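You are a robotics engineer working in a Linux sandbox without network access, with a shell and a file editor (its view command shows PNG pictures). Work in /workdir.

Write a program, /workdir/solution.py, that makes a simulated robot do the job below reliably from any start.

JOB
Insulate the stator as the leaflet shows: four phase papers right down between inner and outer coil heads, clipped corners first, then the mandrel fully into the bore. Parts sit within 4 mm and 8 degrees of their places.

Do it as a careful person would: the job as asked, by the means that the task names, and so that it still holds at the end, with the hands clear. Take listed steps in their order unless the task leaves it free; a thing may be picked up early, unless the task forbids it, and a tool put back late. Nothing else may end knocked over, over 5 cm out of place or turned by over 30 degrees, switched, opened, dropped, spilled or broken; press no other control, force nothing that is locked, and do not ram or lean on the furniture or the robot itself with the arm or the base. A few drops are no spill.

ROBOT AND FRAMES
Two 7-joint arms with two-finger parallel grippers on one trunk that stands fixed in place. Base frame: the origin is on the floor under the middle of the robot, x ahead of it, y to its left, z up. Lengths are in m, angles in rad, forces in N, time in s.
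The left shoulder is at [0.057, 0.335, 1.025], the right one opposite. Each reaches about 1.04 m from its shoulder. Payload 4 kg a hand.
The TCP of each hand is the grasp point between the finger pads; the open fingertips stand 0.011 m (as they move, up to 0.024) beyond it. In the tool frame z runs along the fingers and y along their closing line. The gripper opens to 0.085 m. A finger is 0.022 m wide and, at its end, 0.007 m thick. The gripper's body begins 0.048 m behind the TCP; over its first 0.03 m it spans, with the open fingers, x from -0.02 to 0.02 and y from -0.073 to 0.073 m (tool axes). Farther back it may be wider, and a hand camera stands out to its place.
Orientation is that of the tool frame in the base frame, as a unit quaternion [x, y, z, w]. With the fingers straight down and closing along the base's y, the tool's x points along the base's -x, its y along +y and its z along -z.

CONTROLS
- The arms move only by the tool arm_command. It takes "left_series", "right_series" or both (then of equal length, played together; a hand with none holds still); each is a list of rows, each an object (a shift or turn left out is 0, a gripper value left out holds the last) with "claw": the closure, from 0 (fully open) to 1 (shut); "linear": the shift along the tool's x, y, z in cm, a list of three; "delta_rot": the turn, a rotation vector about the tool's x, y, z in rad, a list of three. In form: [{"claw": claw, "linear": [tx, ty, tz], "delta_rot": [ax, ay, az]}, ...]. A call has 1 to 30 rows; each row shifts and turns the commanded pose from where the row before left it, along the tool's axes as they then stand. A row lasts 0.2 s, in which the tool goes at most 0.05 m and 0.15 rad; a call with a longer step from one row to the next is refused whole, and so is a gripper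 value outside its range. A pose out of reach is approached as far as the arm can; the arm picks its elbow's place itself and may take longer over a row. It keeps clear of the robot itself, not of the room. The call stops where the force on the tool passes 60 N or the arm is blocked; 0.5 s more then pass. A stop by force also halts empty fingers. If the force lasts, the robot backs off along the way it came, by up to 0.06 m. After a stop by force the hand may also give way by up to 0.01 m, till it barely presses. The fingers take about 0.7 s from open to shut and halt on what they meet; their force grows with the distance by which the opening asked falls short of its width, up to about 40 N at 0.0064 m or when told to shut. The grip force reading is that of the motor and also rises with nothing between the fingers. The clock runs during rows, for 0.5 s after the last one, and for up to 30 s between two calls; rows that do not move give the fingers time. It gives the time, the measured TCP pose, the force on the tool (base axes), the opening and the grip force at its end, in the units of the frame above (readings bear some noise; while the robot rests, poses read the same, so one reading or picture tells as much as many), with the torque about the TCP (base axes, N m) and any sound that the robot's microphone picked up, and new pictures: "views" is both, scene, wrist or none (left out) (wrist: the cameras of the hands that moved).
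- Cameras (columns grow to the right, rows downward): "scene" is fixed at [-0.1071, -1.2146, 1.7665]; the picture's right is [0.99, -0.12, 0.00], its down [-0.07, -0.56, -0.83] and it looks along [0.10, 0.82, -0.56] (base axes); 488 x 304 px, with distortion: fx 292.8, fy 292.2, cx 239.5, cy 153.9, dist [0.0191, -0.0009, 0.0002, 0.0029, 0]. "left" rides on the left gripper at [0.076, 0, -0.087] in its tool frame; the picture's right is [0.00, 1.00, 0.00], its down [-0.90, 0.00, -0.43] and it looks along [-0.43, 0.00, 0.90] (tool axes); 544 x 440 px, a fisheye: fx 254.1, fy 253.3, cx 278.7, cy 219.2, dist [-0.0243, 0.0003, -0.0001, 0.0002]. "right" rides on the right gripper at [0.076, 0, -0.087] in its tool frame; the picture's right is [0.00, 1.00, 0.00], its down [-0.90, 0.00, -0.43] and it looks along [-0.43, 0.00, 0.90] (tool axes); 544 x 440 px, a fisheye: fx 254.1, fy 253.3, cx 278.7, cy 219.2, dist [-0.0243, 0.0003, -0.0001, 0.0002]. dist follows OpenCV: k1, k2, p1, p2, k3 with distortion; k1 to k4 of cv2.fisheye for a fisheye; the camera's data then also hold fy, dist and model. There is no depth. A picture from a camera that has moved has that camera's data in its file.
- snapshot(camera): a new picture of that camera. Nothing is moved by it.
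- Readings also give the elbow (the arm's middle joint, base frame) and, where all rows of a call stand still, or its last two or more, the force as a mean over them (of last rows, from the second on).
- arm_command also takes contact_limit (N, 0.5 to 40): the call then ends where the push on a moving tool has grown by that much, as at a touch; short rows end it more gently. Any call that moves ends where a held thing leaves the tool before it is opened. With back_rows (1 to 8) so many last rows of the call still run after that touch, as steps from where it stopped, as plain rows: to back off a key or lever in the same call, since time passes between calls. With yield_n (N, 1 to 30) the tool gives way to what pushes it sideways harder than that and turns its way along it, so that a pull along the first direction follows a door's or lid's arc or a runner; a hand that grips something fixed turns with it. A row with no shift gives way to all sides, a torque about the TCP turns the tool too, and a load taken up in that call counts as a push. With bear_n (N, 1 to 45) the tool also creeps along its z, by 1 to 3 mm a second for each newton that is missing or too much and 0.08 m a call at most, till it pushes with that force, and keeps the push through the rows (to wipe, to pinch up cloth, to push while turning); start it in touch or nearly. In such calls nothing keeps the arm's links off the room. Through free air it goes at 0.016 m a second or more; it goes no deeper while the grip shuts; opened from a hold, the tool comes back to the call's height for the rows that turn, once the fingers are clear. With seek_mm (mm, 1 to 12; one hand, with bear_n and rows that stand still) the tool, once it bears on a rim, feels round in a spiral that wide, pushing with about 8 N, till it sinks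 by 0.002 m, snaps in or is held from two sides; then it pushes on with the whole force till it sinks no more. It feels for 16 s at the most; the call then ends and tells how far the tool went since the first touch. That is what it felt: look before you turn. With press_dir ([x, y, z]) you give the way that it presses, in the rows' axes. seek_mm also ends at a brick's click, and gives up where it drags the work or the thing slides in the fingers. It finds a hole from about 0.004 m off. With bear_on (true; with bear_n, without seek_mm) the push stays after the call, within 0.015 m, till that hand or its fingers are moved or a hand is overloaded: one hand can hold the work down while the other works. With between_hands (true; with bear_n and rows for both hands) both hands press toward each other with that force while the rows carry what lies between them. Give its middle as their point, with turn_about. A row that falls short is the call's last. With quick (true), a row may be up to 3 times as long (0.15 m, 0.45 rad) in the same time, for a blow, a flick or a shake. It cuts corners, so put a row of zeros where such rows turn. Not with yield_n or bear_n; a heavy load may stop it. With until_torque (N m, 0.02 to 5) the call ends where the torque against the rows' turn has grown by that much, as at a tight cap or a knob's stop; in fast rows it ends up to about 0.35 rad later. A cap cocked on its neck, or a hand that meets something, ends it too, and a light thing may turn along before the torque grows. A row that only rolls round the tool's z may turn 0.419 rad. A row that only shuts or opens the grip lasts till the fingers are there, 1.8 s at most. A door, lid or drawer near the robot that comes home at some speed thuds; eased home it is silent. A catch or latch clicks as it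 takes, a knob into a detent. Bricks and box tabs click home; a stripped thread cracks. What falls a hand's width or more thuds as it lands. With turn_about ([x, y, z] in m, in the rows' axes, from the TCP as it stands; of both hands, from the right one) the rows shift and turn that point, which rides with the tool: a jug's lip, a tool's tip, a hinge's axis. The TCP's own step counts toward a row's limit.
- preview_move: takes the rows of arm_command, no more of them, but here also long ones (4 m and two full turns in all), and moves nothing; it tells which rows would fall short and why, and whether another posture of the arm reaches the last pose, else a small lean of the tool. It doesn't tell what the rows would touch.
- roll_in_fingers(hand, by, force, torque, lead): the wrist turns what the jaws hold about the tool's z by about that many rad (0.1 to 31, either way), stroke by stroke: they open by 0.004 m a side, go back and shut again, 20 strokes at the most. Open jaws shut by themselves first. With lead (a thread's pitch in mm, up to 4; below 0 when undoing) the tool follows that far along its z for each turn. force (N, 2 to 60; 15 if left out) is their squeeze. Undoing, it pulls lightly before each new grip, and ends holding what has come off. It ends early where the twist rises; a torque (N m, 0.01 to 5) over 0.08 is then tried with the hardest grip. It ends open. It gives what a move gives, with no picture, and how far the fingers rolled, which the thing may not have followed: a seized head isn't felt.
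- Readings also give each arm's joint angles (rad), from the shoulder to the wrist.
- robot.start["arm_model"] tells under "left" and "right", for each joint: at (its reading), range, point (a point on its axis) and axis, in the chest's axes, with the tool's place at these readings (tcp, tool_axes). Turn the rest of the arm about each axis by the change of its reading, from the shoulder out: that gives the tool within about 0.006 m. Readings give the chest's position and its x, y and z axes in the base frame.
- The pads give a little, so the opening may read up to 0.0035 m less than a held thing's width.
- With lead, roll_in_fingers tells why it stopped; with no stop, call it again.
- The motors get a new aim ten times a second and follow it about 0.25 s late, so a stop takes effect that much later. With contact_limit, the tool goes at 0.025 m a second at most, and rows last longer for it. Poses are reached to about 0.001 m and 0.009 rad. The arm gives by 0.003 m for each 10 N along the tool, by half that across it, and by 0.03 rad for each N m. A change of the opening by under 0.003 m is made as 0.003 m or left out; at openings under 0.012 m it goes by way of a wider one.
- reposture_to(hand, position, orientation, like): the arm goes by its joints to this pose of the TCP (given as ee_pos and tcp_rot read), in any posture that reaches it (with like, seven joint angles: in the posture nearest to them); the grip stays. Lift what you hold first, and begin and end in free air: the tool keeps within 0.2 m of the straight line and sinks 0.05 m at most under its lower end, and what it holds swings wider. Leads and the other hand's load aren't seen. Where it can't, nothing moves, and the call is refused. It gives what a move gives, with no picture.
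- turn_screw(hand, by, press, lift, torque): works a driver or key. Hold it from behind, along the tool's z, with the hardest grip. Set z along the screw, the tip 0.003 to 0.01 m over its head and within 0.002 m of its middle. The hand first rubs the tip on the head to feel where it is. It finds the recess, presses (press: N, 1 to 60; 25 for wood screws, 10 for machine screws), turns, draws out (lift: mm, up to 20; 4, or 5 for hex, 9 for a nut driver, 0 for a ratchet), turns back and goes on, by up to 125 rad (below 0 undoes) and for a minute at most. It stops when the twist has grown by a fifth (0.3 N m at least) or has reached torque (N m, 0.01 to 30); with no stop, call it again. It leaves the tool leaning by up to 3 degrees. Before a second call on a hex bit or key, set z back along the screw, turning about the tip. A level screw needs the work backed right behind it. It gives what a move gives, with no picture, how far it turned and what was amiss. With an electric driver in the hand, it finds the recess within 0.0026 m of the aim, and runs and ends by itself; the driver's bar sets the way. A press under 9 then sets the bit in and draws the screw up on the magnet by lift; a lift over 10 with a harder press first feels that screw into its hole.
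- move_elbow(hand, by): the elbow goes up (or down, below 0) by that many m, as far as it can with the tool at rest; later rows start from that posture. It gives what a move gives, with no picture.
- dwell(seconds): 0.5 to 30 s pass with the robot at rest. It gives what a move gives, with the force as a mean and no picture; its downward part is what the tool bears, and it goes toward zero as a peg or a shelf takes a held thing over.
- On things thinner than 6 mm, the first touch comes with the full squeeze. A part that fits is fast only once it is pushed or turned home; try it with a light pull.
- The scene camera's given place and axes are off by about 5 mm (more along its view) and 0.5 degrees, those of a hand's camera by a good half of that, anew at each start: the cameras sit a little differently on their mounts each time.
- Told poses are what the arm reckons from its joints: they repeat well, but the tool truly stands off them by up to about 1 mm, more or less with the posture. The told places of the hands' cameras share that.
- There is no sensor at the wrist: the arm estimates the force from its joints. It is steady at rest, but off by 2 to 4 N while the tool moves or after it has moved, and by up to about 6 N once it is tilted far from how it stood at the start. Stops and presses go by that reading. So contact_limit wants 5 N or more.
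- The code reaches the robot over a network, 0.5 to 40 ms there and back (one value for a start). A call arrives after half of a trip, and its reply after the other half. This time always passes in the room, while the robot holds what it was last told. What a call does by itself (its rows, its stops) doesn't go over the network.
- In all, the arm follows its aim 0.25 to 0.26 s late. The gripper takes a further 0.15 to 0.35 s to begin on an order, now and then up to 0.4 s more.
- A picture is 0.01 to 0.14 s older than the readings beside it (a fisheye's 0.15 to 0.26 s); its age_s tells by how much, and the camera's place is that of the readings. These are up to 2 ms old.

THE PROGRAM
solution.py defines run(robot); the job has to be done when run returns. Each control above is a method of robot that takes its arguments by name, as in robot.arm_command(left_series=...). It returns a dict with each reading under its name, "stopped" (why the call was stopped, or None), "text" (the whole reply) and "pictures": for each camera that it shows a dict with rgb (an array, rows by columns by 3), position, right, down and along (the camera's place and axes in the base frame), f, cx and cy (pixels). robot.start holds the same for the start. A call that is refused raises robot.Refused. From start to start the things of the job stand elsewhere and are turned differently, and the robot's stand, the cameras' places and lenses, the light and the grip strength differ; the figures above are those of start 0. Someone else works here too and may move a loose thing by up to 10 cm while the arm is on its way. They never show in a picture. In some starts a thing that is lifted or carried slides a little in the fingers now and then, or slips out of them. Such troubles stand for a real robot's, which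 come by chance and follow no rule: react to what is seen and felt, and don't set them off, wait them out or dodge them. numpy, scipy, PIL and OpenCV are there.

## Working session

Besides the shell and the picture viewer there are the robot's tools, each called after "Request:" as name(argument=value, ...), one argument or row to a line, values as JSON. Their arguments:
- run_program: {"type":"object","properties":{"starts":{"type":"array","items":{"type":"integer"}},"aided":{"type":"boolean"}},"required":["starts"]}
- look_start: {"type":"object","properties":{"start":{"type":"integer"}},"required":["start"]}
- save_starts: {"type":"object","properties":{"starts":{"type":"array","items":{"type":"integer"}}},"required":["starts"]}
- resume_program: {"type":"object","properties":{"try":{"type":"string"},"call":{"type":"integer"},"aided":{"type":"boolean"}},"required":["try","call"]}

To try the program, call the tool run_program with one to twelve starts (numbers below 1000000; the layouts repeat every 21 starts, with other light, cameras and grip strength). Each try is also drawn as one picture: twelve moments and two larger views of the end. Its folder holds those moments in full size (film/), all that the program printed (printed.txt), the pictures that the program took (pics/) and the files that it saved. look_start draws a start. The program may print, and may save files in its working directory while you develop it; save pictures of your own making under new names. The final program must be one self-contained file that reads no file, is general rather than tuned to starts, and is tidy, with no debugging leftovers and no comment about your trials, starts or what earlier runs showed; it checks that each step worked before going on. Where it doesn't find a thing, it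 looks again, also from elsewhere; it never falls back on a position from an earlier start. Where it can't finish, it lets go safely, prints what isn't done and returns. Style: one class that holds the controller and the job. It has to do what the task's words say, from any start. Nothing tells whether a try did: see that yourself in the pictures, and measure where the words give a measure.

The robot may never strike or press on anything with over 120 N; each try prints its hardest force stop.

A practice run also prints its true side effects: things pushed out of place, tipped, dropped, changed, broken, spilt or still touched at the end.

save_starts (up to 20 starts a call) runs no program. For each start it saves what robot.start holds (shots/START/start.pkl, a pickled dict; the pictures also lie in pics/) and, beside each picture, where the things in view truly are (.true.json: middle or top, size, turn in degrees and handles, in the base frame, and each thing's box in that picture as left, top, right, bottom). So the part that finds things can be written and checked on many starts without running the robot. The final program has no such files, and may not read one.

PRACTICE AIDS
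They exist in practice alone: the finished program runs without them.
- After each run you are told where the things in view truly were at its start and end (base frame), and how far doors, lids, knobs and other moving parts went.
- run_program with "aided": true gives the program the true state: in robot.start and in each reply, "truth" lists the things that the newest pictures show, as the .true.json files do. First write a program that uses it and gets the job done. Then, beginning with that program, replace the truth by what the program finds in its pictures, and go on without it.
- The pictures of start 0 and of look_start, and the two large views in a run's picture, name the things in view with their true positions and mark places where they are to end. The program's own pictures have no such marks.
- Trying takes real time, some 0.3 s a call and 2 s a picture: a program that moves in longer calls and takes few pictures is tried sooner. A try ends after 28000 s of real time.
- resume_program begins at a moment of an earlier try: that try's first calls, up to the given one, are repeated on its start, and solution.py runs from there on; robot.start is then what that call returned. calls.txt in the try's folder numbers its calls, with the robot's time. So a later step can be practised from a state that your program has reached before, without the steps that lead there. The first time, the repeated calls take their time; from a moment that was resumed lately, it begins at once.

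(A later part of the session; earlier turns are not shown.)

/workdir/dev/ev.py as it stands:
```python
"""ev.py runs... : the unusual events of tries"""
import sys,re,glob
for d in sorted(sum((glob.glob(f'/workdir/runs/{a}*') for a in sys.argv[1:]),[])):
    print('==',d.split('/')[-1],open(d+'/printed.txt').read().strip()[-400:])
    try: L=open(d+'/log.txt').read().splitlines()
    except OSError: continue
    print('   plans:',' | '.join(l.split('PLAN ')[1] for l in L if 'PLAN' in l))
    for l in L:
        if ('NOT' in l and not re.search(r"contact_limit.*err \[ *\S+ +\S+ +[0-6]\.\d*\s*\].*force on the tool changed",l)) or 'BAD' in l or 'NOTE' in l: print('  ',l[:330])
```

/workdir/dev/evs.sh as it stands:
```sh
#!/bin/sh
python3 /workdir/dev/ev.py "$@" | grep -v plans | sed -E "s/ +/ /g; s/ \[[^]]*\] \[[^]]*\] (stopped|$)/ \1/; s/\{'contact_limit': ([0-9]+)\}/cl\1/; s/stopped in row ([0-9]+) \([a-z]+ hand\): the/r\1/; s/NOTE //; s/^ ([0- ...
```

Request:
run_program(
  starts=[4,7,8,9,15],
  aided=true,
)

```text
start 4: the program ran to its end; ended at 1294 s after 721 calls; force stops 0; side effects: none; picture: runs/032_start4/film.png
truly, at the start (base frame, m): curved phase paper middle [0.538, 0.212, 0.77], turned 11.0 degrees; curved phase paper middle [0.578, 0.219, 0.77], turned 11.0 degrees; curved phase paper middle [0.617, 0.227, 0.77], turned 11.0 degrees; curved phase paper middle [0.656, 0.234, 0.77], turned 11.0 degrees; short stepped mandrel middle [0.747, -0.201, 0.793], turned -173.0 degrees; phase paper holder middle [0.596, 0.223, 0.752], turned 11.0 degrees
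truly, at the end (base frame, m): curved phase paper middle [0.722, 0.077, 0.864], turned 89.0 degrees; curved phase paper middle [0.673, 0.03, 0.864], turned 180.0 degrees; curved phase paper middle [0.72, -0.018, 0.864], turned -89.0 degrees; curved phase paper middle [0.768, 0.03, 0.864], turned 0.0 degrees; short stepped mandrel middle [0.747, -0.201, 0.793], turned -173.0 degrees; phase paper holder middle [0.594, 0.232, 0.752], turned 15.0 degrees; leaflet middle [0.979, -0.049, 0.873], turned -91.0 degrees; ball bearing middle [0.61, -0.44, 0.744], turned -90.0 degrees; ball bearing middle [0.61, -0.51, 0.744], turned -90.0 degrees; preload washer middle [0.61, -0.59, 0.759], turned -90.0 degrees
truly, parts that move: brown spares mailer right inner wall turns from 90 (shut) to 0 (open) degrees: 0 at the start, 0 to 0 on the way, 0 at the end; brown spares mailer right wall top turns from 90 (shut) to 0 (open) degrees: 0 at the start, 0 to 0 on the way, 0 at the end; brown spares mailer right outer wall turns from 90 (shut) to 0 (open) degrees: -0 at the start, -0 to -0 on the way, -0 at the end; brown spares mailer right back ear turns from 90 (shut) to 0 (open) degrees: 0 at the start, 0 to 0 on the way, 0 at the end; brown spares mailer right front ear turns from 90 (shut) to 0 (open) degrees: -0 at the start, -0 to -0 on the way, -0 at the end; brown spares mailer right lid wing turns from 90 (shut) to 0 (open) degrees: 0 at the start, 0 to 0 on the way, 0 at the end; brown spares mailer front wall turns from 90 (shut) to 0 (open) degrees: 0 at the start, 0 to 0 on the way, 0 at the end; brown spares mailer back wall turns from 90 (shut) to 0 (open) degrees: -0 at the start, -0 to -0 on the way, -0 at the end
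['ok 165s 2.1', 'ok 118s 2.2', 'ok 130s 1.3', 'ok 298s 0.3', 'ok 273s 1.9', 'ERR [1.3, 1.3, 0.3, 1.9] 244.8']

start 7: the program ran to its end; ended at 2246 s after 1244 calls; force stops 0; side effects: none; picture: runs/032_start7/film.png
truly, at the start (base frame, m): curved phase paper middle [0.5, 0.022, 0.77], turned 19.0 degrees; curved phase paper middle [0.538, 0.035, 0.77], turned 19.0 degrees; curved phase paper middle [0.575, 0.048, 0.77], turned 19.0 degrees; curved phase paper middle [0.613, 0.061, 0.77], turned 19.0 degrees; short stepped mandrel middle [0.558, -0.345, 0.793], turned -78.0 degrees; phase paper holder middle [0.555, 0.041, 0.752], turned 19.0 degrees; cream terminal board middle [0.61, 0.33, 0.751], turned -10.0 degrees; brown spares mailer right inner wall middle [0.6, 0.448, 0.741], turned to 0.0 degrees (shut 90.0, open 0.0); brown spares mailer right wall top middle [0.6, 0.48, 0.741], turned to 0.0 degrees (shut 90.0, open 0.0)
truly, at the end (base frame, m): curved phase paper middle [0.717, -0.119, 0.864], turned -1.0 degrees; curved phase paper middle [0.672, -0.167, 0.864], turned -91.0 degrees; curved phase paper middle [0.67, -0.073, 0.864], turned 91.0 degrees; curved phase paper middle [0.624, -0.121, 0.864], turned -180.0 degrees; short stepped mandrel middle [0.644, -0.344, 0.794], turned -77.0 degrees; phase paper holder middle [0.55, 0.043, 0.752], turned 19.0 degrees; leaflet middle [0.936, -0.131, 0.873], turned -88.0 degrees; cream terminal board middle [0.61, 0.33, 0.751], turned -10.0 degrees; ball bearing middle [0.56, -0.59, 0.744], turned -90.0 degrees
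truly, parts that move: brown spares mailer right inner wall turns from 90 (shut) to 0 (open) degrees: 0 at the start, 0 to 0 on the way, 0 at the end; brown spares mailer right wall top turns from 90 (shut) to 0 (open) degrees: 0 at the start, 0 to 0 on the way, 0 at the end; brown spares mailer right front ear turns from 90 (shut) to 0 (open) degrees: -0 at the start, -0 to -0 on the way, -0 at the end; brown spares mailer right outer wall turns from 90 (shut) to 0 (open) degrees: -0 at the start, -0 to -0 on the way, -0 at the end; brown spares mailer front wall turns from 90 (shut) to 0 (open) degrees: 0 at the start, 0 to 0 on the way, 0 at the end; brown spares mailer right back ear turns from 90 (shut) to 0 (open) degrees: 0 at the start, 0 to 0 on the way, 0 at the end; brown spares mailer right lid wing turns from 90 (shut) to 0 (open) degrees: 0 at the start, 0 to 0 on the way, 0 at the end; brown spares mailer back wall turns from 90 (shut) to 0 (open) degrees: -0 at the start, -0 to -0 on the way, -0 at the end
['ok 1029s 2.1', 'ok 302s 2.1', 'ok 368s 2.1', 'ok 238s 0.3', 'ERR [1.1, 2.1, 1.3, 0.3] 237.8']

start 8: the program ran to its end; ended at 837 s after 613 calls; force stops 0; side effects: none; picture: runs/032_start8/film.png
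truly, at the start (base frame, m): curved phase paper middle [0.565, 0.206, 0.77], turned -5.0 degrees; curved phase paper middle [0.604, 0.202, 0.77], turned -5.0 degrees; curved phase paper middle [0.644, 0.199, 0.77], turned -5.0 degrees; curved phase paper middle [0.684, 0.195, 0.77], turned -5.0 degrees; short stepped mandrel middle [0.726, -0.175, 0.793], turned -63.0 degrees; phase paper holder middle [0.623, 0.201, 0.752], turned -5.0 degrees; cream terminal board middle [0.61, 0.48, 0.751], turned -10.0 degrees
truly, at the end (base frame, m): curved phase paper middle [0.672, -0.016, 0.864], turned -89.0 degrees; curved phase paper middle [0.581, 0.108, 0.746], turned -44.0 degrees; curved phase paper middle [0.717, 0.028, 0.864], turned -1.0 degrees; curved phase paper middle [0.659, 0.193, 0.767], turned -159.0 degrees; short stepped mandrel middle [0.726, -0.175, 0.793], turned -63.0 degrees; phase paper holder middle [0.614, 0.199, 0.752], turned -3.0 degrees; ball bearing middle [0.56, -0.44, 0.744], turned -90.0 degrees; ball bearing middle [0.56, -0.51, 0.744], turned -90.0 degrees; leaflet middle [0.942, 0.104, 0.873], turned -102.0 degrees; preload washer middle [0.56, -0.59, 0.759], turned -90.0 degrees; washer rest middle [0.56, -0.59, 0.749], turned -90.0 degrees; cream terminal board middle [0.61, 0.48, 0.751], turned -10.0 degrees
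truly, parts that move: brown spares mailer right inner wall turns from 90 (shut) to 0 (open) degrees: 0 at the start, 0 to 0 on the way, 0 at the end; brown spares mailer right wall top turns from 90 (shut) to 0 (open) degrees: 0 at the start, 0 to 0 on the way, 0 at the end
Traceback (most recent call last):
  File "solution.py", line 1432, in run
    for gap in list(GAPS)[:3]: s.insulate(gap)
                               ~~~~~~~~~~^^^^^
  File "solution.py", line 1194, in insulate
    raise RuntimeError(f"no paper could be put into the {gap} gap")
RuntimeError: no paper could be put into the near gap

[]

start 9: the program ran to its end; ended at 1709 s after 972 calls; force stops 0; side effects: none; picture: runs/032_start9/film.png
truly, at the start (base frame, m): curved phase paper middle [0.497, -0.005, 0.77], turned 22.0 degrees; curved phase paper middle [0.534, 0.01, 0.77], turned 22.0 degrees; curved phase paper middle [0.571, 0.025, 0.77], turned 22.0 degrees; curved phase paper middle [0.608, 0.04, 0.77], turned 22.0 degrees; short stepped mandrel middle [0.762, -0.345, 0.793], turned -96.0 degrees; phase paper holder middle [0.551, 0.017, 0.752], turned 22.0 degrees; cream terminal board middle [0.61, 0.33, 0.751], turned -10.0 degrees
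truly, at the end (base frame, m): curved phase paper middle [0.717, -0.12, 0.864], turned 0.0 degrees; curved phase paper middle [0.67, -0.166, 0.864], turned -91.0 degrees; curved phase paper middle [0.624, -0.12, 0.864], turned -180.0 degrees; curved phase paper middle [0.669, -0.073, 0.864], turned 92.0 degrees; short stepped mandrel middle [0.762, -0.345, 0.793], turned -96.0 degrees; phase paper holder middle [0.554, 0.023, 0.752], turned 23.0 degrees; leaflet middle [0.962, -0.08, 0.873], turned -100.0 degrees; cream terminal board middle [0.61, 0.33, 0.751], turned -10.0 degrees; ball bearing middle [0.56, -0.59, 0.744], turned -90.0 degrees
truly, parts that move: brown spares mailer right front ear turns from 90 (shut) to 0 (open) degrees: -0 at the start, -0 to -0 on the way, -0 at the end; brown spares mailer right inner wall turns from 90 (shut) to 0 (open) degrees: 0 at the start, 0 to 0 on the way, 0 at the end; brown spares mailer right wall top turns from 90 (shut) to 0 (open) degrees: 0 at the start, 0 to 0 on the way, 0 at the end; brown spares mailer right outer wall turns from 90 (shut) to 0 (open) degrees: -0 at the start, -0 to -0 on the way, -0 at the end; brown spares mailer front wall turns from 90 (shut) to 0 (open) degrees: 0 at the start, 0 to 0 on the way, 0 at the end; brown spares mailer right back ear turns from 90 (shut) to 0 (open) degrees: 0 at the start, 0 to 0 on the way, 0 at the end; brown spares mailer right lid wing turns from 90 (shut) to 0 (open) degrees: 0 at the start, 0 to 0 on the way, 0 at the end
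['ok 91s 0.3', 'ok 759s 1.0', 'ok 174s 0.9', 'ok 85s 1.1', 'ok 299s 0.9', 'ERR [0.3, 0.7, 0.7, 0.9] 254.8']

start 15: the program ran to its end; ended at 212 s after 137 calls; force stops 0; side effects: none; picture: runs/032_start15/film.png
truly, at the start (base frame, m): curved phase paper middle [0.696, -0.348, 0.77], turned -72.0 degrees; curved phase paper middle [0.708, -0.386, 0.77], turned -72.0 degrees; curved phase paper middle [0.721, -0.424, 0.77], turned -72.0 degrees; curved phase paper middle [0.733, -0.462, 0.77], turned -72.0 degrees; short stepped mandrel middle [0.506, -0.627, 0.793], turned -131.0 degrees
truly, at the end (base frame, m): curved phase paper middle [0.569, -0.462, 0.756], turned 64.0 degrees; curved phase paper middle [0.601, -0.483, 0.864], turned -42.0 degrees; curved phase paper middle [0.533, -0.419, 0.864], turned 136.0 degrees; curved phase paper middle [0.534, -0.486, 0.864], turned -135.0 degrees; short stepped mandrel middle [0.506, -0.627, 0.793], turned -131.0 degrees
truly, parts that move: brown spares mailer right inner wall turns from 90 (shut) to 0 (open) degrees: 0 at the start, 0 to 0 on the way, 0 at the end
['FAIL no paper was found']
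```

```bash
cd /workdir && dev/evs.sh 032 | grep -v "laid\|grip off\| ok [0-9]*s" | sed -E 's/ dir \[[^]]*\]//; s/ yaw -?[0-9]+//' | head -130
```

```text
== 032_start15 ['FAIL no paper was found']
120 ---- DROP 0 [ 0.6295 -0.4197]
== 032_start4 ['ok 165s 2.1', 'ok 118s 2.2', 'ok 130s 1.3', 'ok 298s 0.3', 'ok 273s 1.9', 'ERR [1.3, 1.3, 0.3, 1.9] 244.8']
127 ---- DROP 0 [0.6714 0.1253]
152 stray [0.609 0.1374 0.7444] up [-1. 0.02 0. ]
152 scoop 14.4 right tip [ 48. -15. 34.] serve 100
192 stray [0.5508 0.0347 0.7438] up [-1. 0.05 0.01]
192 scoop 3.0 left tip [45. 22. 26.] serve 0
235 ---- DROP 1 [0.7027 0.1188]
260 stray [0.7113 0.1102 0.7703] up [ 0.24 -0.01 0.97]
260 scoop 6.7 left tip [ 45. -25. 29.] serve 0
279 stray [0.6986 0.1164 0.7557] up [-1. -0.06 -0. ]
279 scoop 3.2 left tip [45. 22. 26.] serve 0
320 ---- DROP 2 [0.6274 0.2131]
345 stray [0.6824 0.2806 0.7476] up [-0.92 0.39 -0.01]
345 scoop 1.5 left tip [45. 22. 26.] serve 0
364 stray [0.697 0.2859 0.7439] up [-1. -0.05 0.01]
364 scoop 4.3 left tip [45. 22. 26.] serve 0
377 unwind left [0.68 0.07 1.01] [0.6 1. 1.7] [ 1.4 1.1 1.5 1.4 -0.7 0.8 -0.6] -> [ 0.9 0.7 0.4 1.4 0.7 0.8 -1.5] [0.001 0.002]
407 ---- DROP 3 [0.7027 0.1222]
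432 stray [0.703 0.1343 0.75 ] up [ 0.88 -0.02 0.48]
438 nudged to [0.6738 0.1357 0.748 ]
446 stray [0.6817 0.148 0.7482] up [ 0.93 -0.01 0.38]
446 scoop 5.6 left tip [45. 22. 26.] serve 0
465 stray [0.7198 0.1692 0.7442] up [ 1. -0.02 -0. ]
465 scoop 17.8 left tip [50. -8. 4.] serve 100
484 stray [0.7127 0.1591 0.7439] up [1. 0. 0.01]
484 scoop 26.1 left tip [50. -8. 4.] serve 100
507 stray [ 0.5368 -0.0325 0.7453] up [ 0.98 0.17 -0.05]
507 scoop 15.9 left tip [45. 25. 7.] serve 100
529 unwind right [ 0.53 -0.13 0.99] [0.5 1.1 1.7] [-0.6 1. -1.5 1.5 0.7 1.2 0.7] -> [-0.1 0.5 -0.3 1.6 -0.4 1.1 1.6] [0.001 0.003]
532 stray [ 0.536 -0.0306 0.7437] up [-1. -0.02 -0. ]
532 scoop 6.0 left tip [45. 22. 26.] serve 0
575 ---- DROP 4 [0.6711 0.1244]
600 stray [0.6657 0.1778 0.7472] up [-0.93 -0.37 -0.01]
600 scoop 38.3 left tip [ 45. -22. 26.] serve 208
620 stray [0.6673 0.1731 0.7455] up [-0.96 -0.27 -0.01]
626 nudged to [0.6357 0.159 0.748 ]
634 stray [0.6334 0.1554 0.7438] up [-1. -0.01 -0.01]
634 scoop 11.1 left tip [45. 22. 26.] serve 0
674 inspect failed left 0
682 stray [0.5526 0.094 0.7438] up [-1. 0.03 -0. ]
682 scoop 2.8 left tip [45. 22. 26.] serve 0
== 032_start7 ['ok 1029s 2.1', 'ok 302s 2.1', 'ok 368s 2.1', 'ok 238s 0.3', 'ERR [1.1, 2.1, 1.3, 0.3] 237.8']
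130 ---- DROP 0 [ 0.6168 -0.0044]
155 stray [0.6442 0.0427 0.7536] up [-0.86 0.01 -0.5 ]
155 scoop 13.5 right tip [ 45. -25. 7.] serve 100
165 play right 53 NOT [ 0.529 -0.134 0.96 ] err [ 82.9 124.4 0.5] 2.382 [-2.1, -3.4, -0.6] 0.0 r18 held thing left the tool
191 stray [0.683 0.0496 0.745 ] up [ 1. -0.01 0. ]
191 scoop 10.7 right tip [ 45. -23. 32.] serve 2
211 stray [0.6895 0.0513 0.7447] up [ 1. -0.01 0. ]
211 scoop 18.8 right tip [ 45. -23. 32.] serve 2
230 stray [0.6958 0.0543 0.7448] up [ 1. -0.01 0.01]
230 scoop 18.5 left tip [50. -8. 4.] serve 100
264 stray [0.6868 0.0484 0.7448] up [ 1. -0.03 0.03]
264 scoop 24.9 right tip [ 45. -23. 32.] serve 2
270 nudged to [0.6653 0.0741 0.748 ]
278 stray [0.6685 0.0801 0.7446] up [ 1. -0.03 0. ]
278 scoop 11.0 right tip [ 45. -23. 32.] serve 2
301 stray [0.6731 0.0839 0.7445] up [ 1. -0.01 0.01]
301 scoop 17.8 left tip [50. -8. 4.] serve 100
320 unwind left [0.59 0.04 0.99] [0.6 1.2 1.5] [ 1.3 1.1 1.5 1.2 -0.8 1.4 -0.7] -> [ 0.6 0.7 -0.3 1.2 0.6 1.3 -1.6] [0.001 0.003]
323 stray [0.6651 0.077 0.7445] up [ 1. -0.02 0. ]
323 scoop 19.6 right tip [ 45. -23. 32.] serve 2
346 stray [0.6702 0.082 0.7448] up [ 1. -0.04 0.01]
346 scoop 25.7 left tip [50. -8. 4.] serve 100
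352 nudged to [0.6489 0.106 0.748 ]
360 stray [0.6554 0.1089 0.7447] up [ 1. -0.03 0.01]
360 scoop 12.3 right tip [ 45. -23. 32.] serve 2
383 stray [0.6592 0.1147 0.7444] up [ 1. -0. 0.]
383 scoop 17.8 left tip [50. -8. 4.] serve 100
403 unwind left [0.57 0.06 0.99] [0.6 1.2 1.6] [ 1.4 1.1 1.6 1.4 -0.8 1.3 -0.6] -> [ 0.7 0.6 -0.1 1.3 0.6 1.2 -1.6] [0. 0.003]
406 stray [0.6544 0.1052 0.7444] up [ 1. -0.02 -0. ]
406 scoop 25.7 left tip [50. -8. 4.] serve 100
419 play left 77 NOT [ 0.479 -0.206 0.96 ] err [48.2 88.1 0.3] 2.146 [-0.1, 1.3, -0.4] 0.0 r29 held thing left the tool
447 stray [ 0.5559 -0.1864 0.746 ] up [-1. -0.01 0.03]
447 scoop 4.2 left tip [45. 22. 26.] serve 0
453 unwind left [ 0.51 -0.15 1.01] [ 0.4 0.1 -1. ] [ 0.6 0.5 -0.4 1.9 -0.9 -0.2 -1.2] -> [ 0.3 0.5 -0.7 1.9 -1.2 -0.3 -0.8] [0. 0.003]
463 play left 56 NOT [ 0.632 -0.082 0.96 ] err [-24.7 -21.7 1.5] 1.354 [0.1, 0.3, -0.9] 0.0011 
464 unwind left [ 0.63 -0.08 1.01] [0.7 1.2 1.7] [ 1.3 0.8 0.8 1.3 -3. -0.8 -3. ] -> [ 1.3 0.8 0.8 1.3 -3. -0.8 -3. ] [0.032 1.354]
471 play left 27 NOT [ 0.636 -0.08 0.917] err [-27.6 -22.1 91.4] 1.278 [1.1, -0.8, 0.2] 0.0011 
476 play left 26 NOT [ 0.636 -0.08 0.916] err [-28.5 -22.6 92. ] 1.282 [1.1, -0.8, 0.2] 0.0011 
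481 play left 26 NOT [ 0.636 -0.08 0.916] err [-28.2 -22.3 91.8] 1.289 [1.1, -0.8, 0.2] 0.0011 
484 play left 65 cl6 NOT [ 0.636 -0.08 0.894] err [-23.5 -17.4 114.8] 1.275 [1.2, -1.1, -0.5] 0.0011 
485 play left 26 NOT [ 0.636 -0.08 0.916] err [-23.5 -17.4 92.1] 1.278 [1.3, -1.1, -0.6] 0.0011 
490 play left 26 NOT [ 0.636 -0.08 0.916] err [-23.3 -17.1 93.1] 1.287 [1.2, -1.1, -0.5] 0.0011 
495 play left 26 NOT [ 0.636 -0.08 0.915] err [-23.2 -17.2 93.6] 1.289 [1.1, -1.0, -0.5] 0.0011 
500 play left 26 NOT [ 0.636 -0.08 0.915] err [-22.9 -17.2 93.4] 1.291 [1.2, -1.0, -0.5] 0.0011 
503 play left 65 cl6 NOT [ 0.636 -0.08 0.895] err [-19.3 -11. 114.8] 1.277 [-0.4, -0.3, -0.1] 0.0011 
504 play left 26 NOT [ 0.636 -0.08 0.915] err [-19.4 -11.1 94. ] 1.277 [-0.4, -0.3, -0.2] 0.0011 
509 play left 26 NOT [ 0.635 -0.079 0.915] err [-18.8 -12.2 94. ] 1.283 [-0.5, -0.3, -0.1] 0.0011 
514 play left 26 NOT [ 0.635 -0.079 0.915] err [-19. -12.2 94.2] 1.283 [-0.5, -0.2, -0.2] 0.0011 
519 play left 26 NOT [ 0.635 -0.079 0.915] err [-19.2 -12.3 94.2] 1.282 [-0.5, -0.2, -0.2] 0.0011 
522 play left 65 cl6 NOT [ 0.635 -0.079 0.895] err [-15.1 -7. 114.3] 1.266 [-0.1, -0.9, -0.2] 0.0011 
523 play left 26 NOT [ 0.635 -0.079 0.915] err [-15.1 -7.1 93.6] 1.266 [-0.1, -0.9, -0.2] 0.0011 
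528 play left 26 NOT [ 0.635 -0.082 0.915] err [-15. -3.9 93.7] 1.271 [-0.1, -0.9, -0.2] 0.0011 
533 play left 26 NOT [ 0.635 -0.082 0.915] err [-15. -4.1 94.2] 1.271 [-0.1, -0.9, -0.2] 0.0011 
538 play left 26 NOT [ 0.635 -0.082 0.914] err [-15.1 -4.1 94.4] 1.273 [-0.1, -0.9, -0.3] 0.0011 
541 play left 64 cl6 NOT [ 0.635 -0.082 0.895] err [-11.5 1.3 114.7] 1.263 [0.5, -0.5, -0.1] 0.0011 
542 play left 26 NOT [ 0.635 -0.082 0.914] err [-11.6 1.4 94.5] 1.262 [0.4, -0.6, -0.1] 0.0011 
547 play left 26 NOT [ 0.635 -0.077 0.915] err [-11.5 -3.1 94.1] 1.263 [0.5, -0.5, -0.1] 0.0011 
552 play left 26 NOT [ 0.635 -0.077 0.915] err [-11.3 -3.2 94.3] 1.266 [0.5, -0.6, 0.0] 0.0011 
557 play left 26 NOT [ 0.635 -0.077 0.915] err [-11.1 -3.1 93.8] 1.266 [0.5, -0.6, 0.0] 0.0011 
560 play left 64 cl6 NOT [ 0.635 -0.077 0.895] err [ -6.9 2.6 114.4] 1.253 [0.3, -0.5, -2.0] 0.0011 
561 play left 26 NOT [ 0.635 -0.077 0.915] err [-7.3 2. 93.7] 1.253 [0.1, -0.7, -1.3] 0.0011 
566 play left 25 NOT [ 0.635 -0.084 0.915] err [-7.4 8.2 93.7] 1.248 [0.1, -0.6, -1.4] 0.0011 
571 play left 25 NOT [ 0.635 -0.084 0.916] err [-7.6 8.2 93.3] 1.246 [0.1, -0.6, -1.3] 0.0011 
576 play left 25 NOT [ 0.635 -0.083 0.915] err [-7.7 8. 93.5] 1.243 [0.1, -0.7, -1.4] 0.0011 
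579 play left 63 cl6 NOT [ 0.635 -0.083 0.895] err [ -4.4 14. 114.7] 1.233 [0.2, -0.2, -1.1] 0.0011 
580 play left 25 NOT [ 0.635 -0.083 0.915] err [-4.4 14. 93.6] 1.233 [0.2, -0.2, -1.0] 0.0011 
584 unwind left [ 0.47 -0.13 1.01] [ 0.6 1.3 -2.4] [ 1.3 0.7 0.1 1.2 -2.4 -1.3 -0.7] -> [ 1.3 0.7 0.1 1.2 -2.4 -1.3 -0.7] [0.001 0.007]
585 play left 8 NOT [ 0.47 -0.135 0.78 ] err [ 0.8 -0.4 -0.3] 0.004 [-0.1, -1.6, -2.0] 0.0 r8 held thing left the tool
590 unwind left [ 0.51 -0.15 1. ] [0.6 1.2 1.4] [ 0.9 0.8 -0.4 1. -2.3 -1.3 1.6] -> [ 0.8 0.8 -0.4 1. 0.8 1.3 -1.5] [0. 0.004]
601 inspect failed left 0
628 stray [ 0.4974 -0.1233 0.7443] up [-1. -0. 0.01]
628 scoop 2.9 left tip [45. 22. 26.] serve 0
645 play left 48 NOT [ 0.632 -0.082 0.96 ] err [-164.8 -42.3 -29.3] 1.939 [0.9, -0.9, -2.5] 0.0 r5 held thing left the tool
659 inspect failed left 0
685 stray [ 0.4803 -0.1205 0.7441] up [-1. 0.01 0.01]
685 scoop 3.9 left tip [45. 22. 26.] serve 0
728 play left 5 NOT [ 0.661 -0.072 0.934] err [-0.2 -0.3 0.2] 0.002 [0.4, -0.6, -1.8] 0.0 r5 held thing left the tool
740 unwind left [ 0.61 -0.02 1.02] [ 0.7 1.7 -1.6] [ 0.1 1.2 -1.5 0.5 0.9 1.8 1.2] -> [ 0.3 0.9 -0.2 0.6 -0.3 1.7 1.6] [0. 0.003]
741 ---- DROP 2 [ 0.6056 -0.0223]
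768 stray [0.5864 0.0016 0.7529] up [0.9 0.14 0.42]
774 nudged to [ 0.5619 -0.0231 0.748 ]
782 stray [ 0.5732 -0.0024 0.751 ] up [0.84 0.01 0.54]
782 scoop 14.6 right tip [51. -5. 29.] serve 120
803 stray [ 0.5745 -0.012 0.7444] up [1. 0.02 0.01]
813 nudged to [ 0.5448 -0.0337 0.748 ]
823 stray [ 0.5492 -0.0316 0.7445] up [ 1. 0. -0.01]
```

```bash
cd /workdir; ls; ls dev; wc -l src/*; cat src/a_head.py src/b_motion.py
```

```text
__pycache__
build.sh
dev
pics
runs
shots
solution.py
src
start0
ba.py
base.py
cases.pkl
col.py
drops.pkl
e0.npy
e1.py
e10.py
e2.py
e3.py
e4.py
e5.py
e6.py
e7.py
e8.py
e9.py
ed.py
ev.py
evs.sh
gap.pkl
holder.pkl
j.py
layouts.pkl
lg.sh
lib.py
mont.py
rect.py
sfit.py
show.py
slid.py
slides.sh
src_v1
src_v2
src_v3
t1.py
t10.py
t11.py
t12.py
t13.py
t14.py
t15.py
t16.py
t17.py
t18.py
t2.py
t3.py
t4.py
t5.py
t6.py
t7.py
t8.py
t9.py
tri.py
where.py
wrap.py
x_arch.py
x_deep.py
x_drop.py
x_edge.py
x_fric.py
x_lay.py
x_par.py
x_post.py
x_res.py
x_scoop.py
x_stray.py
  140 src/a_head.py
  215 src/b_motion.py
  411 src/c_vision.py
  543 src/d_job.py
 1309 total
"""Insulate a stator: four phase papers between the coil heads, then the mandrel into the bore.

Poses are 4 x 4 matrices in the base frame. A paper's frame lies at its centre of curvature, level
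with its lower edge, with x through its middle. The mandrel's frame lies in the middle of its foot.
The stator's frame lies on the floor under its axis, with x through the gap opposite a clamp.
"""
import contextlib
import itertools
from types import SimpleNamespace

import cv2
import numpy as np
from numpy.linalg import inv, norm
from scipy.ndimage import gaussian_filter1d
from scipy.spatial.transform import Rotation

HANDS = ("left", "right")
OTHER = {"left": "right", "right": "left"}
UP = np.array([0.0, 0.0, 1.0])

# The arm and the hand.
UPPER_ARM, FOREARM, WRIST_TO_TCP = 0.421, 0.314, 0.3095
REACH = 0.722
EASY_JOINTS = [0.0, 0.0, 0.0, 1.6, 0.0, 1.5]
FINGER_WIDTH, FINGER_TIP = 0.022, 0.0236
CAMERA = np.array([0.076, 0.0, -0.087])
HAND_BALLS = np.array([[0, 0, 0.005, 0.02], [0, 0.025, -0.045, 0.03], [0, -0.025, -0.045, 0.03],
                       [0, 0, -0.09, 0.048], [0, 0, -0.14, 0.05], [0, 0, -0.2, 0.05],
                       [0.085, 0, -0.1, 0.025], [-0.055, 0, -0.105, 0.028]])
FINGER_BALLS = ((0, 0, 0), (0.007, 0, 0), (0.008, 0.01, 0), (0.01, 0.022, 0), (0.01, 0.036, 0.003),
                (0.027, 0.051, 0.007), (0.042, 0.072, 0.008), (0.055, 0.095, 0.009))
PINCH_WIDTH, PINCH_DEPTH, SCOOP_DEPTH, HOVER = 0.02, 0.021, 0.011, 0.03

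# The parts: heights above the floor, radii and sizes.
BENCH, PLATE_TOP, CLAMP_TOP, CORE_TOP, COIL_TOP = 0.74, 0.752, 0.775, 0.846, 0.866
PLATE_RADIUS, CORE_RADIUS, BORE_RADIUS = 0.097, 0.066, 0.040
BENCH_EDGE, LEAFLET_FOOT = -0.23, 0.16
PAPER_RADIUS, PAPER_HEIGHT, PAPER_SPAN, PAPER_CLIP = 0.05, 0.036, np.radians(30), 0.006
PAPER_MIDDLE = np.array([[1, 0, 0, 0.0467], [0, 1, 0, 0], [0, 0, 1, PAPER_HEIGHT / 2], [0, 0, 0, 1]])
HOLDER_TOP, RIB_TOP, HOLDER_HALF = 0.752, 0.764, (0.082, 0.04)
HOLDER_SLOTS = -0.1055 + 0.04 * np.arange(4)
MANDREL_STEPS = ((0.039, 0.0, 0.05), (0.046, 0.05, 0.063), (0.0215, 0.063, 0.107))
MANDREL_SEAT = COIL_TOP - 0.05
GAPS = {"far": 0.0, "right": -np.pi / 2, "near": np.pi, "left": np.pi / 2}
# What it is worth, in units of the arm's strain, not to lay a fallen paper down for a second grip.
REGRIP_COST = 12

# Mixes of red, green and blue in which a part stands out from what lies behind it.
PAPER_MIX, WOOD_MIX, CREAM_MIX = (-0.55, 0, 1), (1, -0.5, -0.5), (0, 1, -0.7)
GREY_MIX, COPPER_MIX, YELLOW_MIX = (1 / 3, 1 / 3, 1 / 3), (1, -1, 0), (0, 1, -1)


class StatorJob:
    """The controller of both arms and the job itself."""

    def __init__(self, robot):
        self.robot = robot
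        self.state = robot.start
        self.aim = {hand: self.pose(hand) for hand in HANDS}
        chest = np.array(self.state["chest position"])
        self.shoulder = {hand: chest + self.state["arm_model"][hand]["point"][1] for hand in HANDS}
        self.active = None
        self.parked = set()
        # What is believed of the stator (x, y, yaw) and of both cameras' mounts, and how firmly.
        self.belief = np.zeros(15)
        self.firmness = np.diag(np.r_[1, 1, 1, np.tile([0.002] * 3 + [0.005] * 3, 2)] ** -2.0)
        # The colour of the stator's grey plate in each camera that has been calibrated.
        self.grey = {}
        self.holder = None
        self.mandrel = None
        self.papers = []
        self.strays = []
        self.misses = []
        self.taken_at = None
        self.todo = list(GAPS) + ["mandrel"]

    # ---------------------------------------------------------------- geometry

    @staticmethod
    def frame(shift=(0, 0, 0), turn=(0, 0, 0)):
        """The pose with this position and rotation vector."""
        pose = np.eye(4)
        pose[:3, :3] = cv2.Rodrigues(np.array(turn, float))[0]
        pose[:3, 3] = shift
        return pose

    @classmethod
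    def upright(cls, x, y, z, yaw=0.0):
        return cls.frame((x, y, z), (0, 0, yaw))

    @classmethod
    def raised(cls, pose, height):
        return cls.frame(height * UP) @ pose

    @classmethod
    def fingers_down(cls, heading, lean=0.0):
        """Tool axes with the camera looking toward heading and the wrist leaning that way."""
        return cls.frame(turn=heading * UP) @ cls.frame(turn=(0, np.pi + lean, 0))

    @staticmethod
    def placed(pose, points):
        return np.asarray(points, float) @ pose[:3, :3].T + pose[:3, 3]

    @staticmethod
    def polar(radius, angle, z):
        return np.stack(np.broadcast_arrays(radius * np.cos(angle), radius * np.sin(angle), z), -1)

    @staticmethod
    def turn_of(pose):
        return Rotation.from_matrix(pose[:3, :3]).as_rotvec()

    @classmethod
    def apart(cls, first, second):
        """The distance and the angle between two poses."""
        step = inv(first) @ second
        return norm(step[:3, 3]), norm(cls.turn_of(step))

    @classmethod
    def between(cls, first, second, share):
        step = inv(first) @ second
        return first @ cls.frame(share * step[:3, 3], share * cls.turn_of(step))

    def lying(self, place, yaw):
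        """A paper that lies hollow side up at this place, its upper edge toward yaw."""
        middle = self.upright(*place[:2], self.relief(place[None], 0)[0] + 0.004, yaw)
        return middle @ self.frame(turn=(0, np.pi / 2, 0)) @ inv(PAPER_MIDDLE)

    @property
    def stator(self):
        return self.upright(*self.belief[:2], 0, self.belief[2])

    @property
    def bore(self):
        """The pose in which the mandrel is to end."""
        return self.upright(*self.belief[:2], MANDREL_SEAT)

    def seat(self, gap):
        """The pose in which a paper is to end."""
        return self.stator @ self.upright(0, 0, CORE_TOP, GAPS[gap])

    # ---------------------------------------------------------------- moving the arms

    def pose(self, hand):
        turn = Rotation.from_quat(self.state[hand + "_tcp_rot"]).as_rotvec()
        return self.frame(self.state[hand + "_ee_pos"], turn)

    def posture(self, hand, tool):
        """The wrist's distance from the shoulder, its bend and its roll, with the elbow up."""
        wrist = tool[:3, 3] - WRIST_TO_TCP * tool[:3, 2] - self.shoulder[hand]
        distance = norm(wrist)
        out = wrist / distance
        up = UP - out * out[2]
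        cosine = min((UPPER_ARM ** 2 + distance ** 2 - FOREARM ** 2) / (2 * UPPER_ARM * distance), 1)
        forearm = (wrist - UPPER_ARM * (cosine * out + np.sqrt(1 - cosine ** 2) * up / norm(up))) @ tool[:3, :3]
        return distance, np.arccos(forearm[2] / norm(forearm)), np.arctan2(forearm[1], forearm[0])

    def strain(self, hand, tool, rise=0.0):
        """How awkward the pose is for the arm, also so much higher; huge where it is out of reach."""
        cost = 0.0
        for height in {0.0, rise}:
            distance, bend, roll = self.posture(hand, self.raised(tool, height))
            over = np.maximum([(distance - 0.66) / 0.04, (0.46 - distance) / 0.04, (0.65 - bend) / 0.2,
                               (bend - 1.7) / 0.15, (abs(roll) - 2.1) / 0.3], 0)
            beyond = not 0.36 < distance < REACH or bend > 1.95 or abs(roll) > 2.85
            cost = max(cost, over @ over + 100 * beyond)
        return cost

    def crowding(self, tool, margin=0.0, mandrel_too=True):
        """How near the hand comes to the stator and the mandrel; huge where it would be within the margin."""
        posts = [(self.stator, CORE_RADIUS + 0.002, CORE_TOP + PAPER_HEIGHT), (self.stator, PLATE_RADIUS, 0.79)]
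        if mandrel_too and self.mandrel is not None:
            middle = self.mandrel @ self.frame(0.05 * UP)
            posts.append((middle, MANDREL_STEPS[1][0], middle[2, 3] + 0.057))
        balls = self.placed(tool, HAND_BALLS[:, :3])
        room = min(np.min(np.hypot(np.maximum(norm(balls[:, :2] - post[:2, 3], axis=1) - radius, 0),
                                   np.maximum(balls[:, 2] - top, 0)) - HAND_BALLS[:, 3])
                   for post, radius, top in posts) - margin
        return (max(0.03 - room, 0) / 0.012) ** 2 + 100 * (room < 0.005)

    def relief(self, points, margin):
        """The height of whatever stands on the bench within the margin of these points."""
        x, y, _ = self.placed(inv(self.stator), points).T
        radius = np.hypot(x, y) - margin
        zones = [(radius < CORE_RADIUS, CORE_TOP + PAPER_HEIGHT), (radius < PLATE_RADIUS, PLATE_TOP),
                 ((radius < PLATE_RADIUS) & (np.cos(3 * np.arctan2(y, x)) < -0.85), CLAMP_TOP)]
        if self.holder is not None:
            u, v, _ = self.placed(inv(self.holder), points).T
            board = (abs(u) < HOLDER_HALF[0] + margin) & (abs(v) < HOLDER_HALF[1] + margin)
            off_slot = abs(u - PAPER_RADIUS + v ** 2 / (2 * PAPER_RADIUS) - HOLDER_SLOTS[:, None]).min(0)
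            zones += [(board, HOLDER_TOP), (board & (abs(v) < 0.033 + margin) & (off_slot < 0.007 + margin), RIB_TOP)]
        if self.mandrel is not None:
            zones.append((norm((points - self.mandrel[:3, 3])[:, :2], axis=1) < MANDREL_STEPS[1][0] + margin,
                          self.mandrel[2, 3] + MANDREL_STEPS[2][2]))
        return np.max([np.where(inside, top, BENCH) for inside, top in zones], 0)

    def hidden(self, target, eye):
        """Whether something stands between a camera and its target."""
        points = target + np.outer(np.arange(0.05, 0.2, 0.015), (eye - target) / norm(eye - target))
        return np.any(self.relief(points, 0.012) > points[:, 2])

    def headroom(self, tool, width=PINCH_WIDTH):
        """How far the hand, opened so wide, could sink before it touched anything."""
        fingers = [(x, side * (width / 2 + out), FINGER_TIP - back, radius) for out, back, radius in FINGER_BALLS
                   for side in (1, -1) for x in (-FINGER_WIDTH / 2, 0, FINGER_WIDTH / 2)]
        balls = np.r_[fingers, HAND_BALLS[3:] + (0, 0, 0, 0.003)]
        centres = self.placed(tool, balls[:, :3])
        return np.min(centres[:, 2] - balls[:, 3] - self.relief(centres, balls[:, 3] + 0.001))

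    def fingertip_height(self, tool):
        return self.placed(tool, [(side * FINGER_WIDTH / 2, 0, FINGER_TIP) for side in (1, -1)])[:, 2].min()

    def clear_of(self, height, tool):
        """The pose, raised as far as the shut fingertips need to stay above this height."""
        return self.raised(tool, max(height + 0.002 - self.fingertip_height(tool), 0))

    def homeward(self, hand, point):
        """The heading from a point toward the hand's shoulder."""
        return np.arctan2(self.shoulder[hand][1] - point[1], self.shoulder[hand][0] - point[0])

    def within_reach(self, hand, tool):
        """The pose, drawn level toward the shoulder as far as the arm needs."""
        wrist = tool[:3, 3] - WRIST_TO_TCP * tool[:3, 2] - self.shoulder[hand]
        excess = max(1 - np.sqrt(REACH ** 2 - wrist[2] ** 2) / norm(wrist[:2]), 0)
        return self.frame(-excess * wrist * (1, 1, 0)) @ tool

    def line(self, start, goal, pace):
        distance, angle = self.apart(start, goal)
        count = int(max(distance / pace, angle / min(0.12, 10 * pace))) + 1
        return [self.between(start, goal, (row + 1) / count) for row in range(count)]

    def sweep(self, hand, start, goal, pace):
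        """Poses from start to goal that turn the wrist the way that keeps it off its roll limit."""
        def parts(tool):
            axis = np.cross(-UP, tool[:3, 2])
            swing = axis / (norm(axis) + 1e-12) * np.arctan2(norm(axis), -tool[2, 2])
            level = self.frame(turn=-swing) @ tool
            return np.r_[tool[:3, 3], swing, np.arctan2(-level[1, 0], -level[0, 0])]

        def nearest(angle, wanted):
            return angle + 2 * np.pi * np.round((wanted - angle) / (2 * np.pi))

        joint = self.state[hand + "_joint angles"][6] * (1 if hand == "right" else -1)
        roll = self.posture(hand, goal)[2] - nearest(self.posture(hand, start)[2], joint)
        first = parts(start)
        change = parts(goal) - first
        change[6] = nearest(change[6], roll)
        count = int(max(norm(change[:3]) / pace, norm(change[3:]) / 0.11)) + 1
        path = [start]
        for at in first + np.outer(np.arange(1, count + 1) / count, change):
            tool = self.within_reach(hand, self.frame(at[:3], at[3:6]) @ self.fingers_down(at[6]))
            path += self.line(path[-1], tool, 0.048)
        return path[1:]

    def play(self, hand, path, **options):
        """Run the tool through the poses; tell whether it got to the last one."""
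        steps = [inv(before) @ after for before, after in zip([self.aim[hand]] + path, path)]
        rows = [{"linear": (100 * step[:3, 3]).tolist(), "delta_rot": self.turn_of(step).tolist()}
                for step in steps]
        for first in range(0, len(rows), 30):
            self.state = self.robot.arm_command(**{hand + "_series": rows[first:first + 30]}, **options)
            if self.state["stopped"]:
                break
        here = self.pose(hand)
        distance, angle = self.apart(here, path[-1])
        arrived = not self.state["stopped"] and distance < 0.006 and angle < 0.04
        self.aim[hand] = self.between(path[-1], here, 0.4) if arrived else here
        return arrived

    def move(self, hand, goal, pace=0.02, **options):
        return self.play(hand, self.line(self.aim[hand], goal, pace), **options)

    def settle(self, hand, goal):
        """A short move that is repeated until the tool stands close to its goal."""
        for _ in range(3):
            arrived = self.move(hand, goal, 0.005)
            distance, angle = self.apart(self.pose(hand), goal)
            if not arrived or distance + 0.05 * angle < 0.001:
                break
        return arrived

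    def fly(self, hand, goal, level=0.96, pace=0.04):
        """Go up to the level, across at or above it, and down to the goal with the elbow up."""
        start = self.aim[hand]
        up, over = (self.within_reach(hand, self.raised(tool, max(level - tool[2, 3], 0))) for tool in (start, goal))
        arrived = self.play(hand, self.line(start, up, pace) + [up] + self.sweep(hand, up, over, pace))
        if self.state["stopped"]:
            return False
        joints = self.state[hand + "_joint angles"]
        if not arrived or abs(joints[2]) > 1.45 or joints[5] < 0:
            self.lift(hand, 0.05, 0.02)
            self.unwind(hand, self.raised(over, 0.05))
        near = self.apart(self.aim[hand], over)
        return near[0] < 0.07 and near[1] < 0.3 and self.move(hand, goal, 0.03)

    def unwind(self, hand, tool):
        """Go to the pose by the joints, so that the elbow ends up and no joint is near its limit."""
        roll = self.posture(hand, tool)[2] * (1 if hand == "right" else -1)
        with contextlib.suppress(self.robot.Refused):
            self.state = self.robot.reposture_to(hand=hand, position=tool[:3, 3].tolist(), like=EASY_JOINTS + [roll],
                                                 orientation=Rotation.from_matrix(tool[:3, :3]).as_quat().tolist())
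        self.aim[hand] = self.pose(hand)

    def open_to(self, hand, width):
        row = {"claw": float(np.clip(1 - width / 0.085, 0, 1))}
        self.state = self.robot.arm_command(**{hand + "_series": [row, row]})

    def lift(self, hand, height, pace=0.01):
        self.move(hand, self.within_reach(hand, self.raised(self.aim[hand], height)), pace)

    def let_go(self, hand, width):
        self.open_to(hand, width)
        self.lift(hand, 0.04)

    def holds(self, hand, least, most):
        return least < self.state[hand + "_width"] < most and self.state[hand + "_grasp_force"] > 10

    def park(self, hand):
        """Take the hand up and out to its own side."""
        place = self.shoulder[hand] + (0.33, 0.12 * np.sign(self.shoulder[hand][1]), 0.1)
        tool = self.frame(place) @ self.fingers_down(self.homeward(hand, place))
        self.fly(hand, tool, level=0.99)
        self.parked.add(hand)
        if np.max(np.abs(np.subtract(self.state[hand + "_joint angles"], EASY_JOINTS + [0]))) > 1:
            self.unwind(hand, tool)

    def use(self, hand):
        """Make room for this hand."""
        if OTHER[hand] not in self.parked:
            self.park(OTHER[hand])
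        self.parked.discard(hand)
        self.active = hand

    def vantage(self, hand, target, distance, turn, slant):
        """A pose for a picture of the target, so slanted and turned so far from the hand's easiest heading."""
        choices = []
        for lean, share, back in itertools.product(np.radians(np.arange(0, 61, 5)), (1, 0.75, 0.5, 0), (0, 0.05, 0.1)):
            tool = self.fingers_down(self.homeward(hand, target) + share * turn, lean)
            tool[:3, 3] = target - self.placed(tool, CAMERA + (distance + back) * np.array([-0.13, 0, 0.99]))
            cost = ((lean - slant) / 0.3) ** 2 + 3 * (1 - share) + 40 * back + self.strain(hand, tool)
            tool = self.within_reach(hand, tool)
            cost += self.crowding(tool, 0.03) + 10 * self.hidden(target, self.placed(tool, CAMERA))
            choices.append((cost, tool))
        return min(choices, key=lambda choice: choice[0])[1]

    def look_at(self, hand, target, distance, turn=0.0, slant=0.35):
        self.use(hand)
        self.fly(hand, self.vantage(hand, target, distance, turn, slant), level=0.94)
        return self.look(hand)

    def watch(self, hand):
        """Bring the idle hand's camera to look at the stator from its own side."""
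        self.parked.discard(hand)
        turn = 0.7 if hand == "right" else -0.7
        self.fly(hand, self.vantage(hand, np.r_[self.belief[:2], COIL_TOP], 0.36, turn, 1.0))
```

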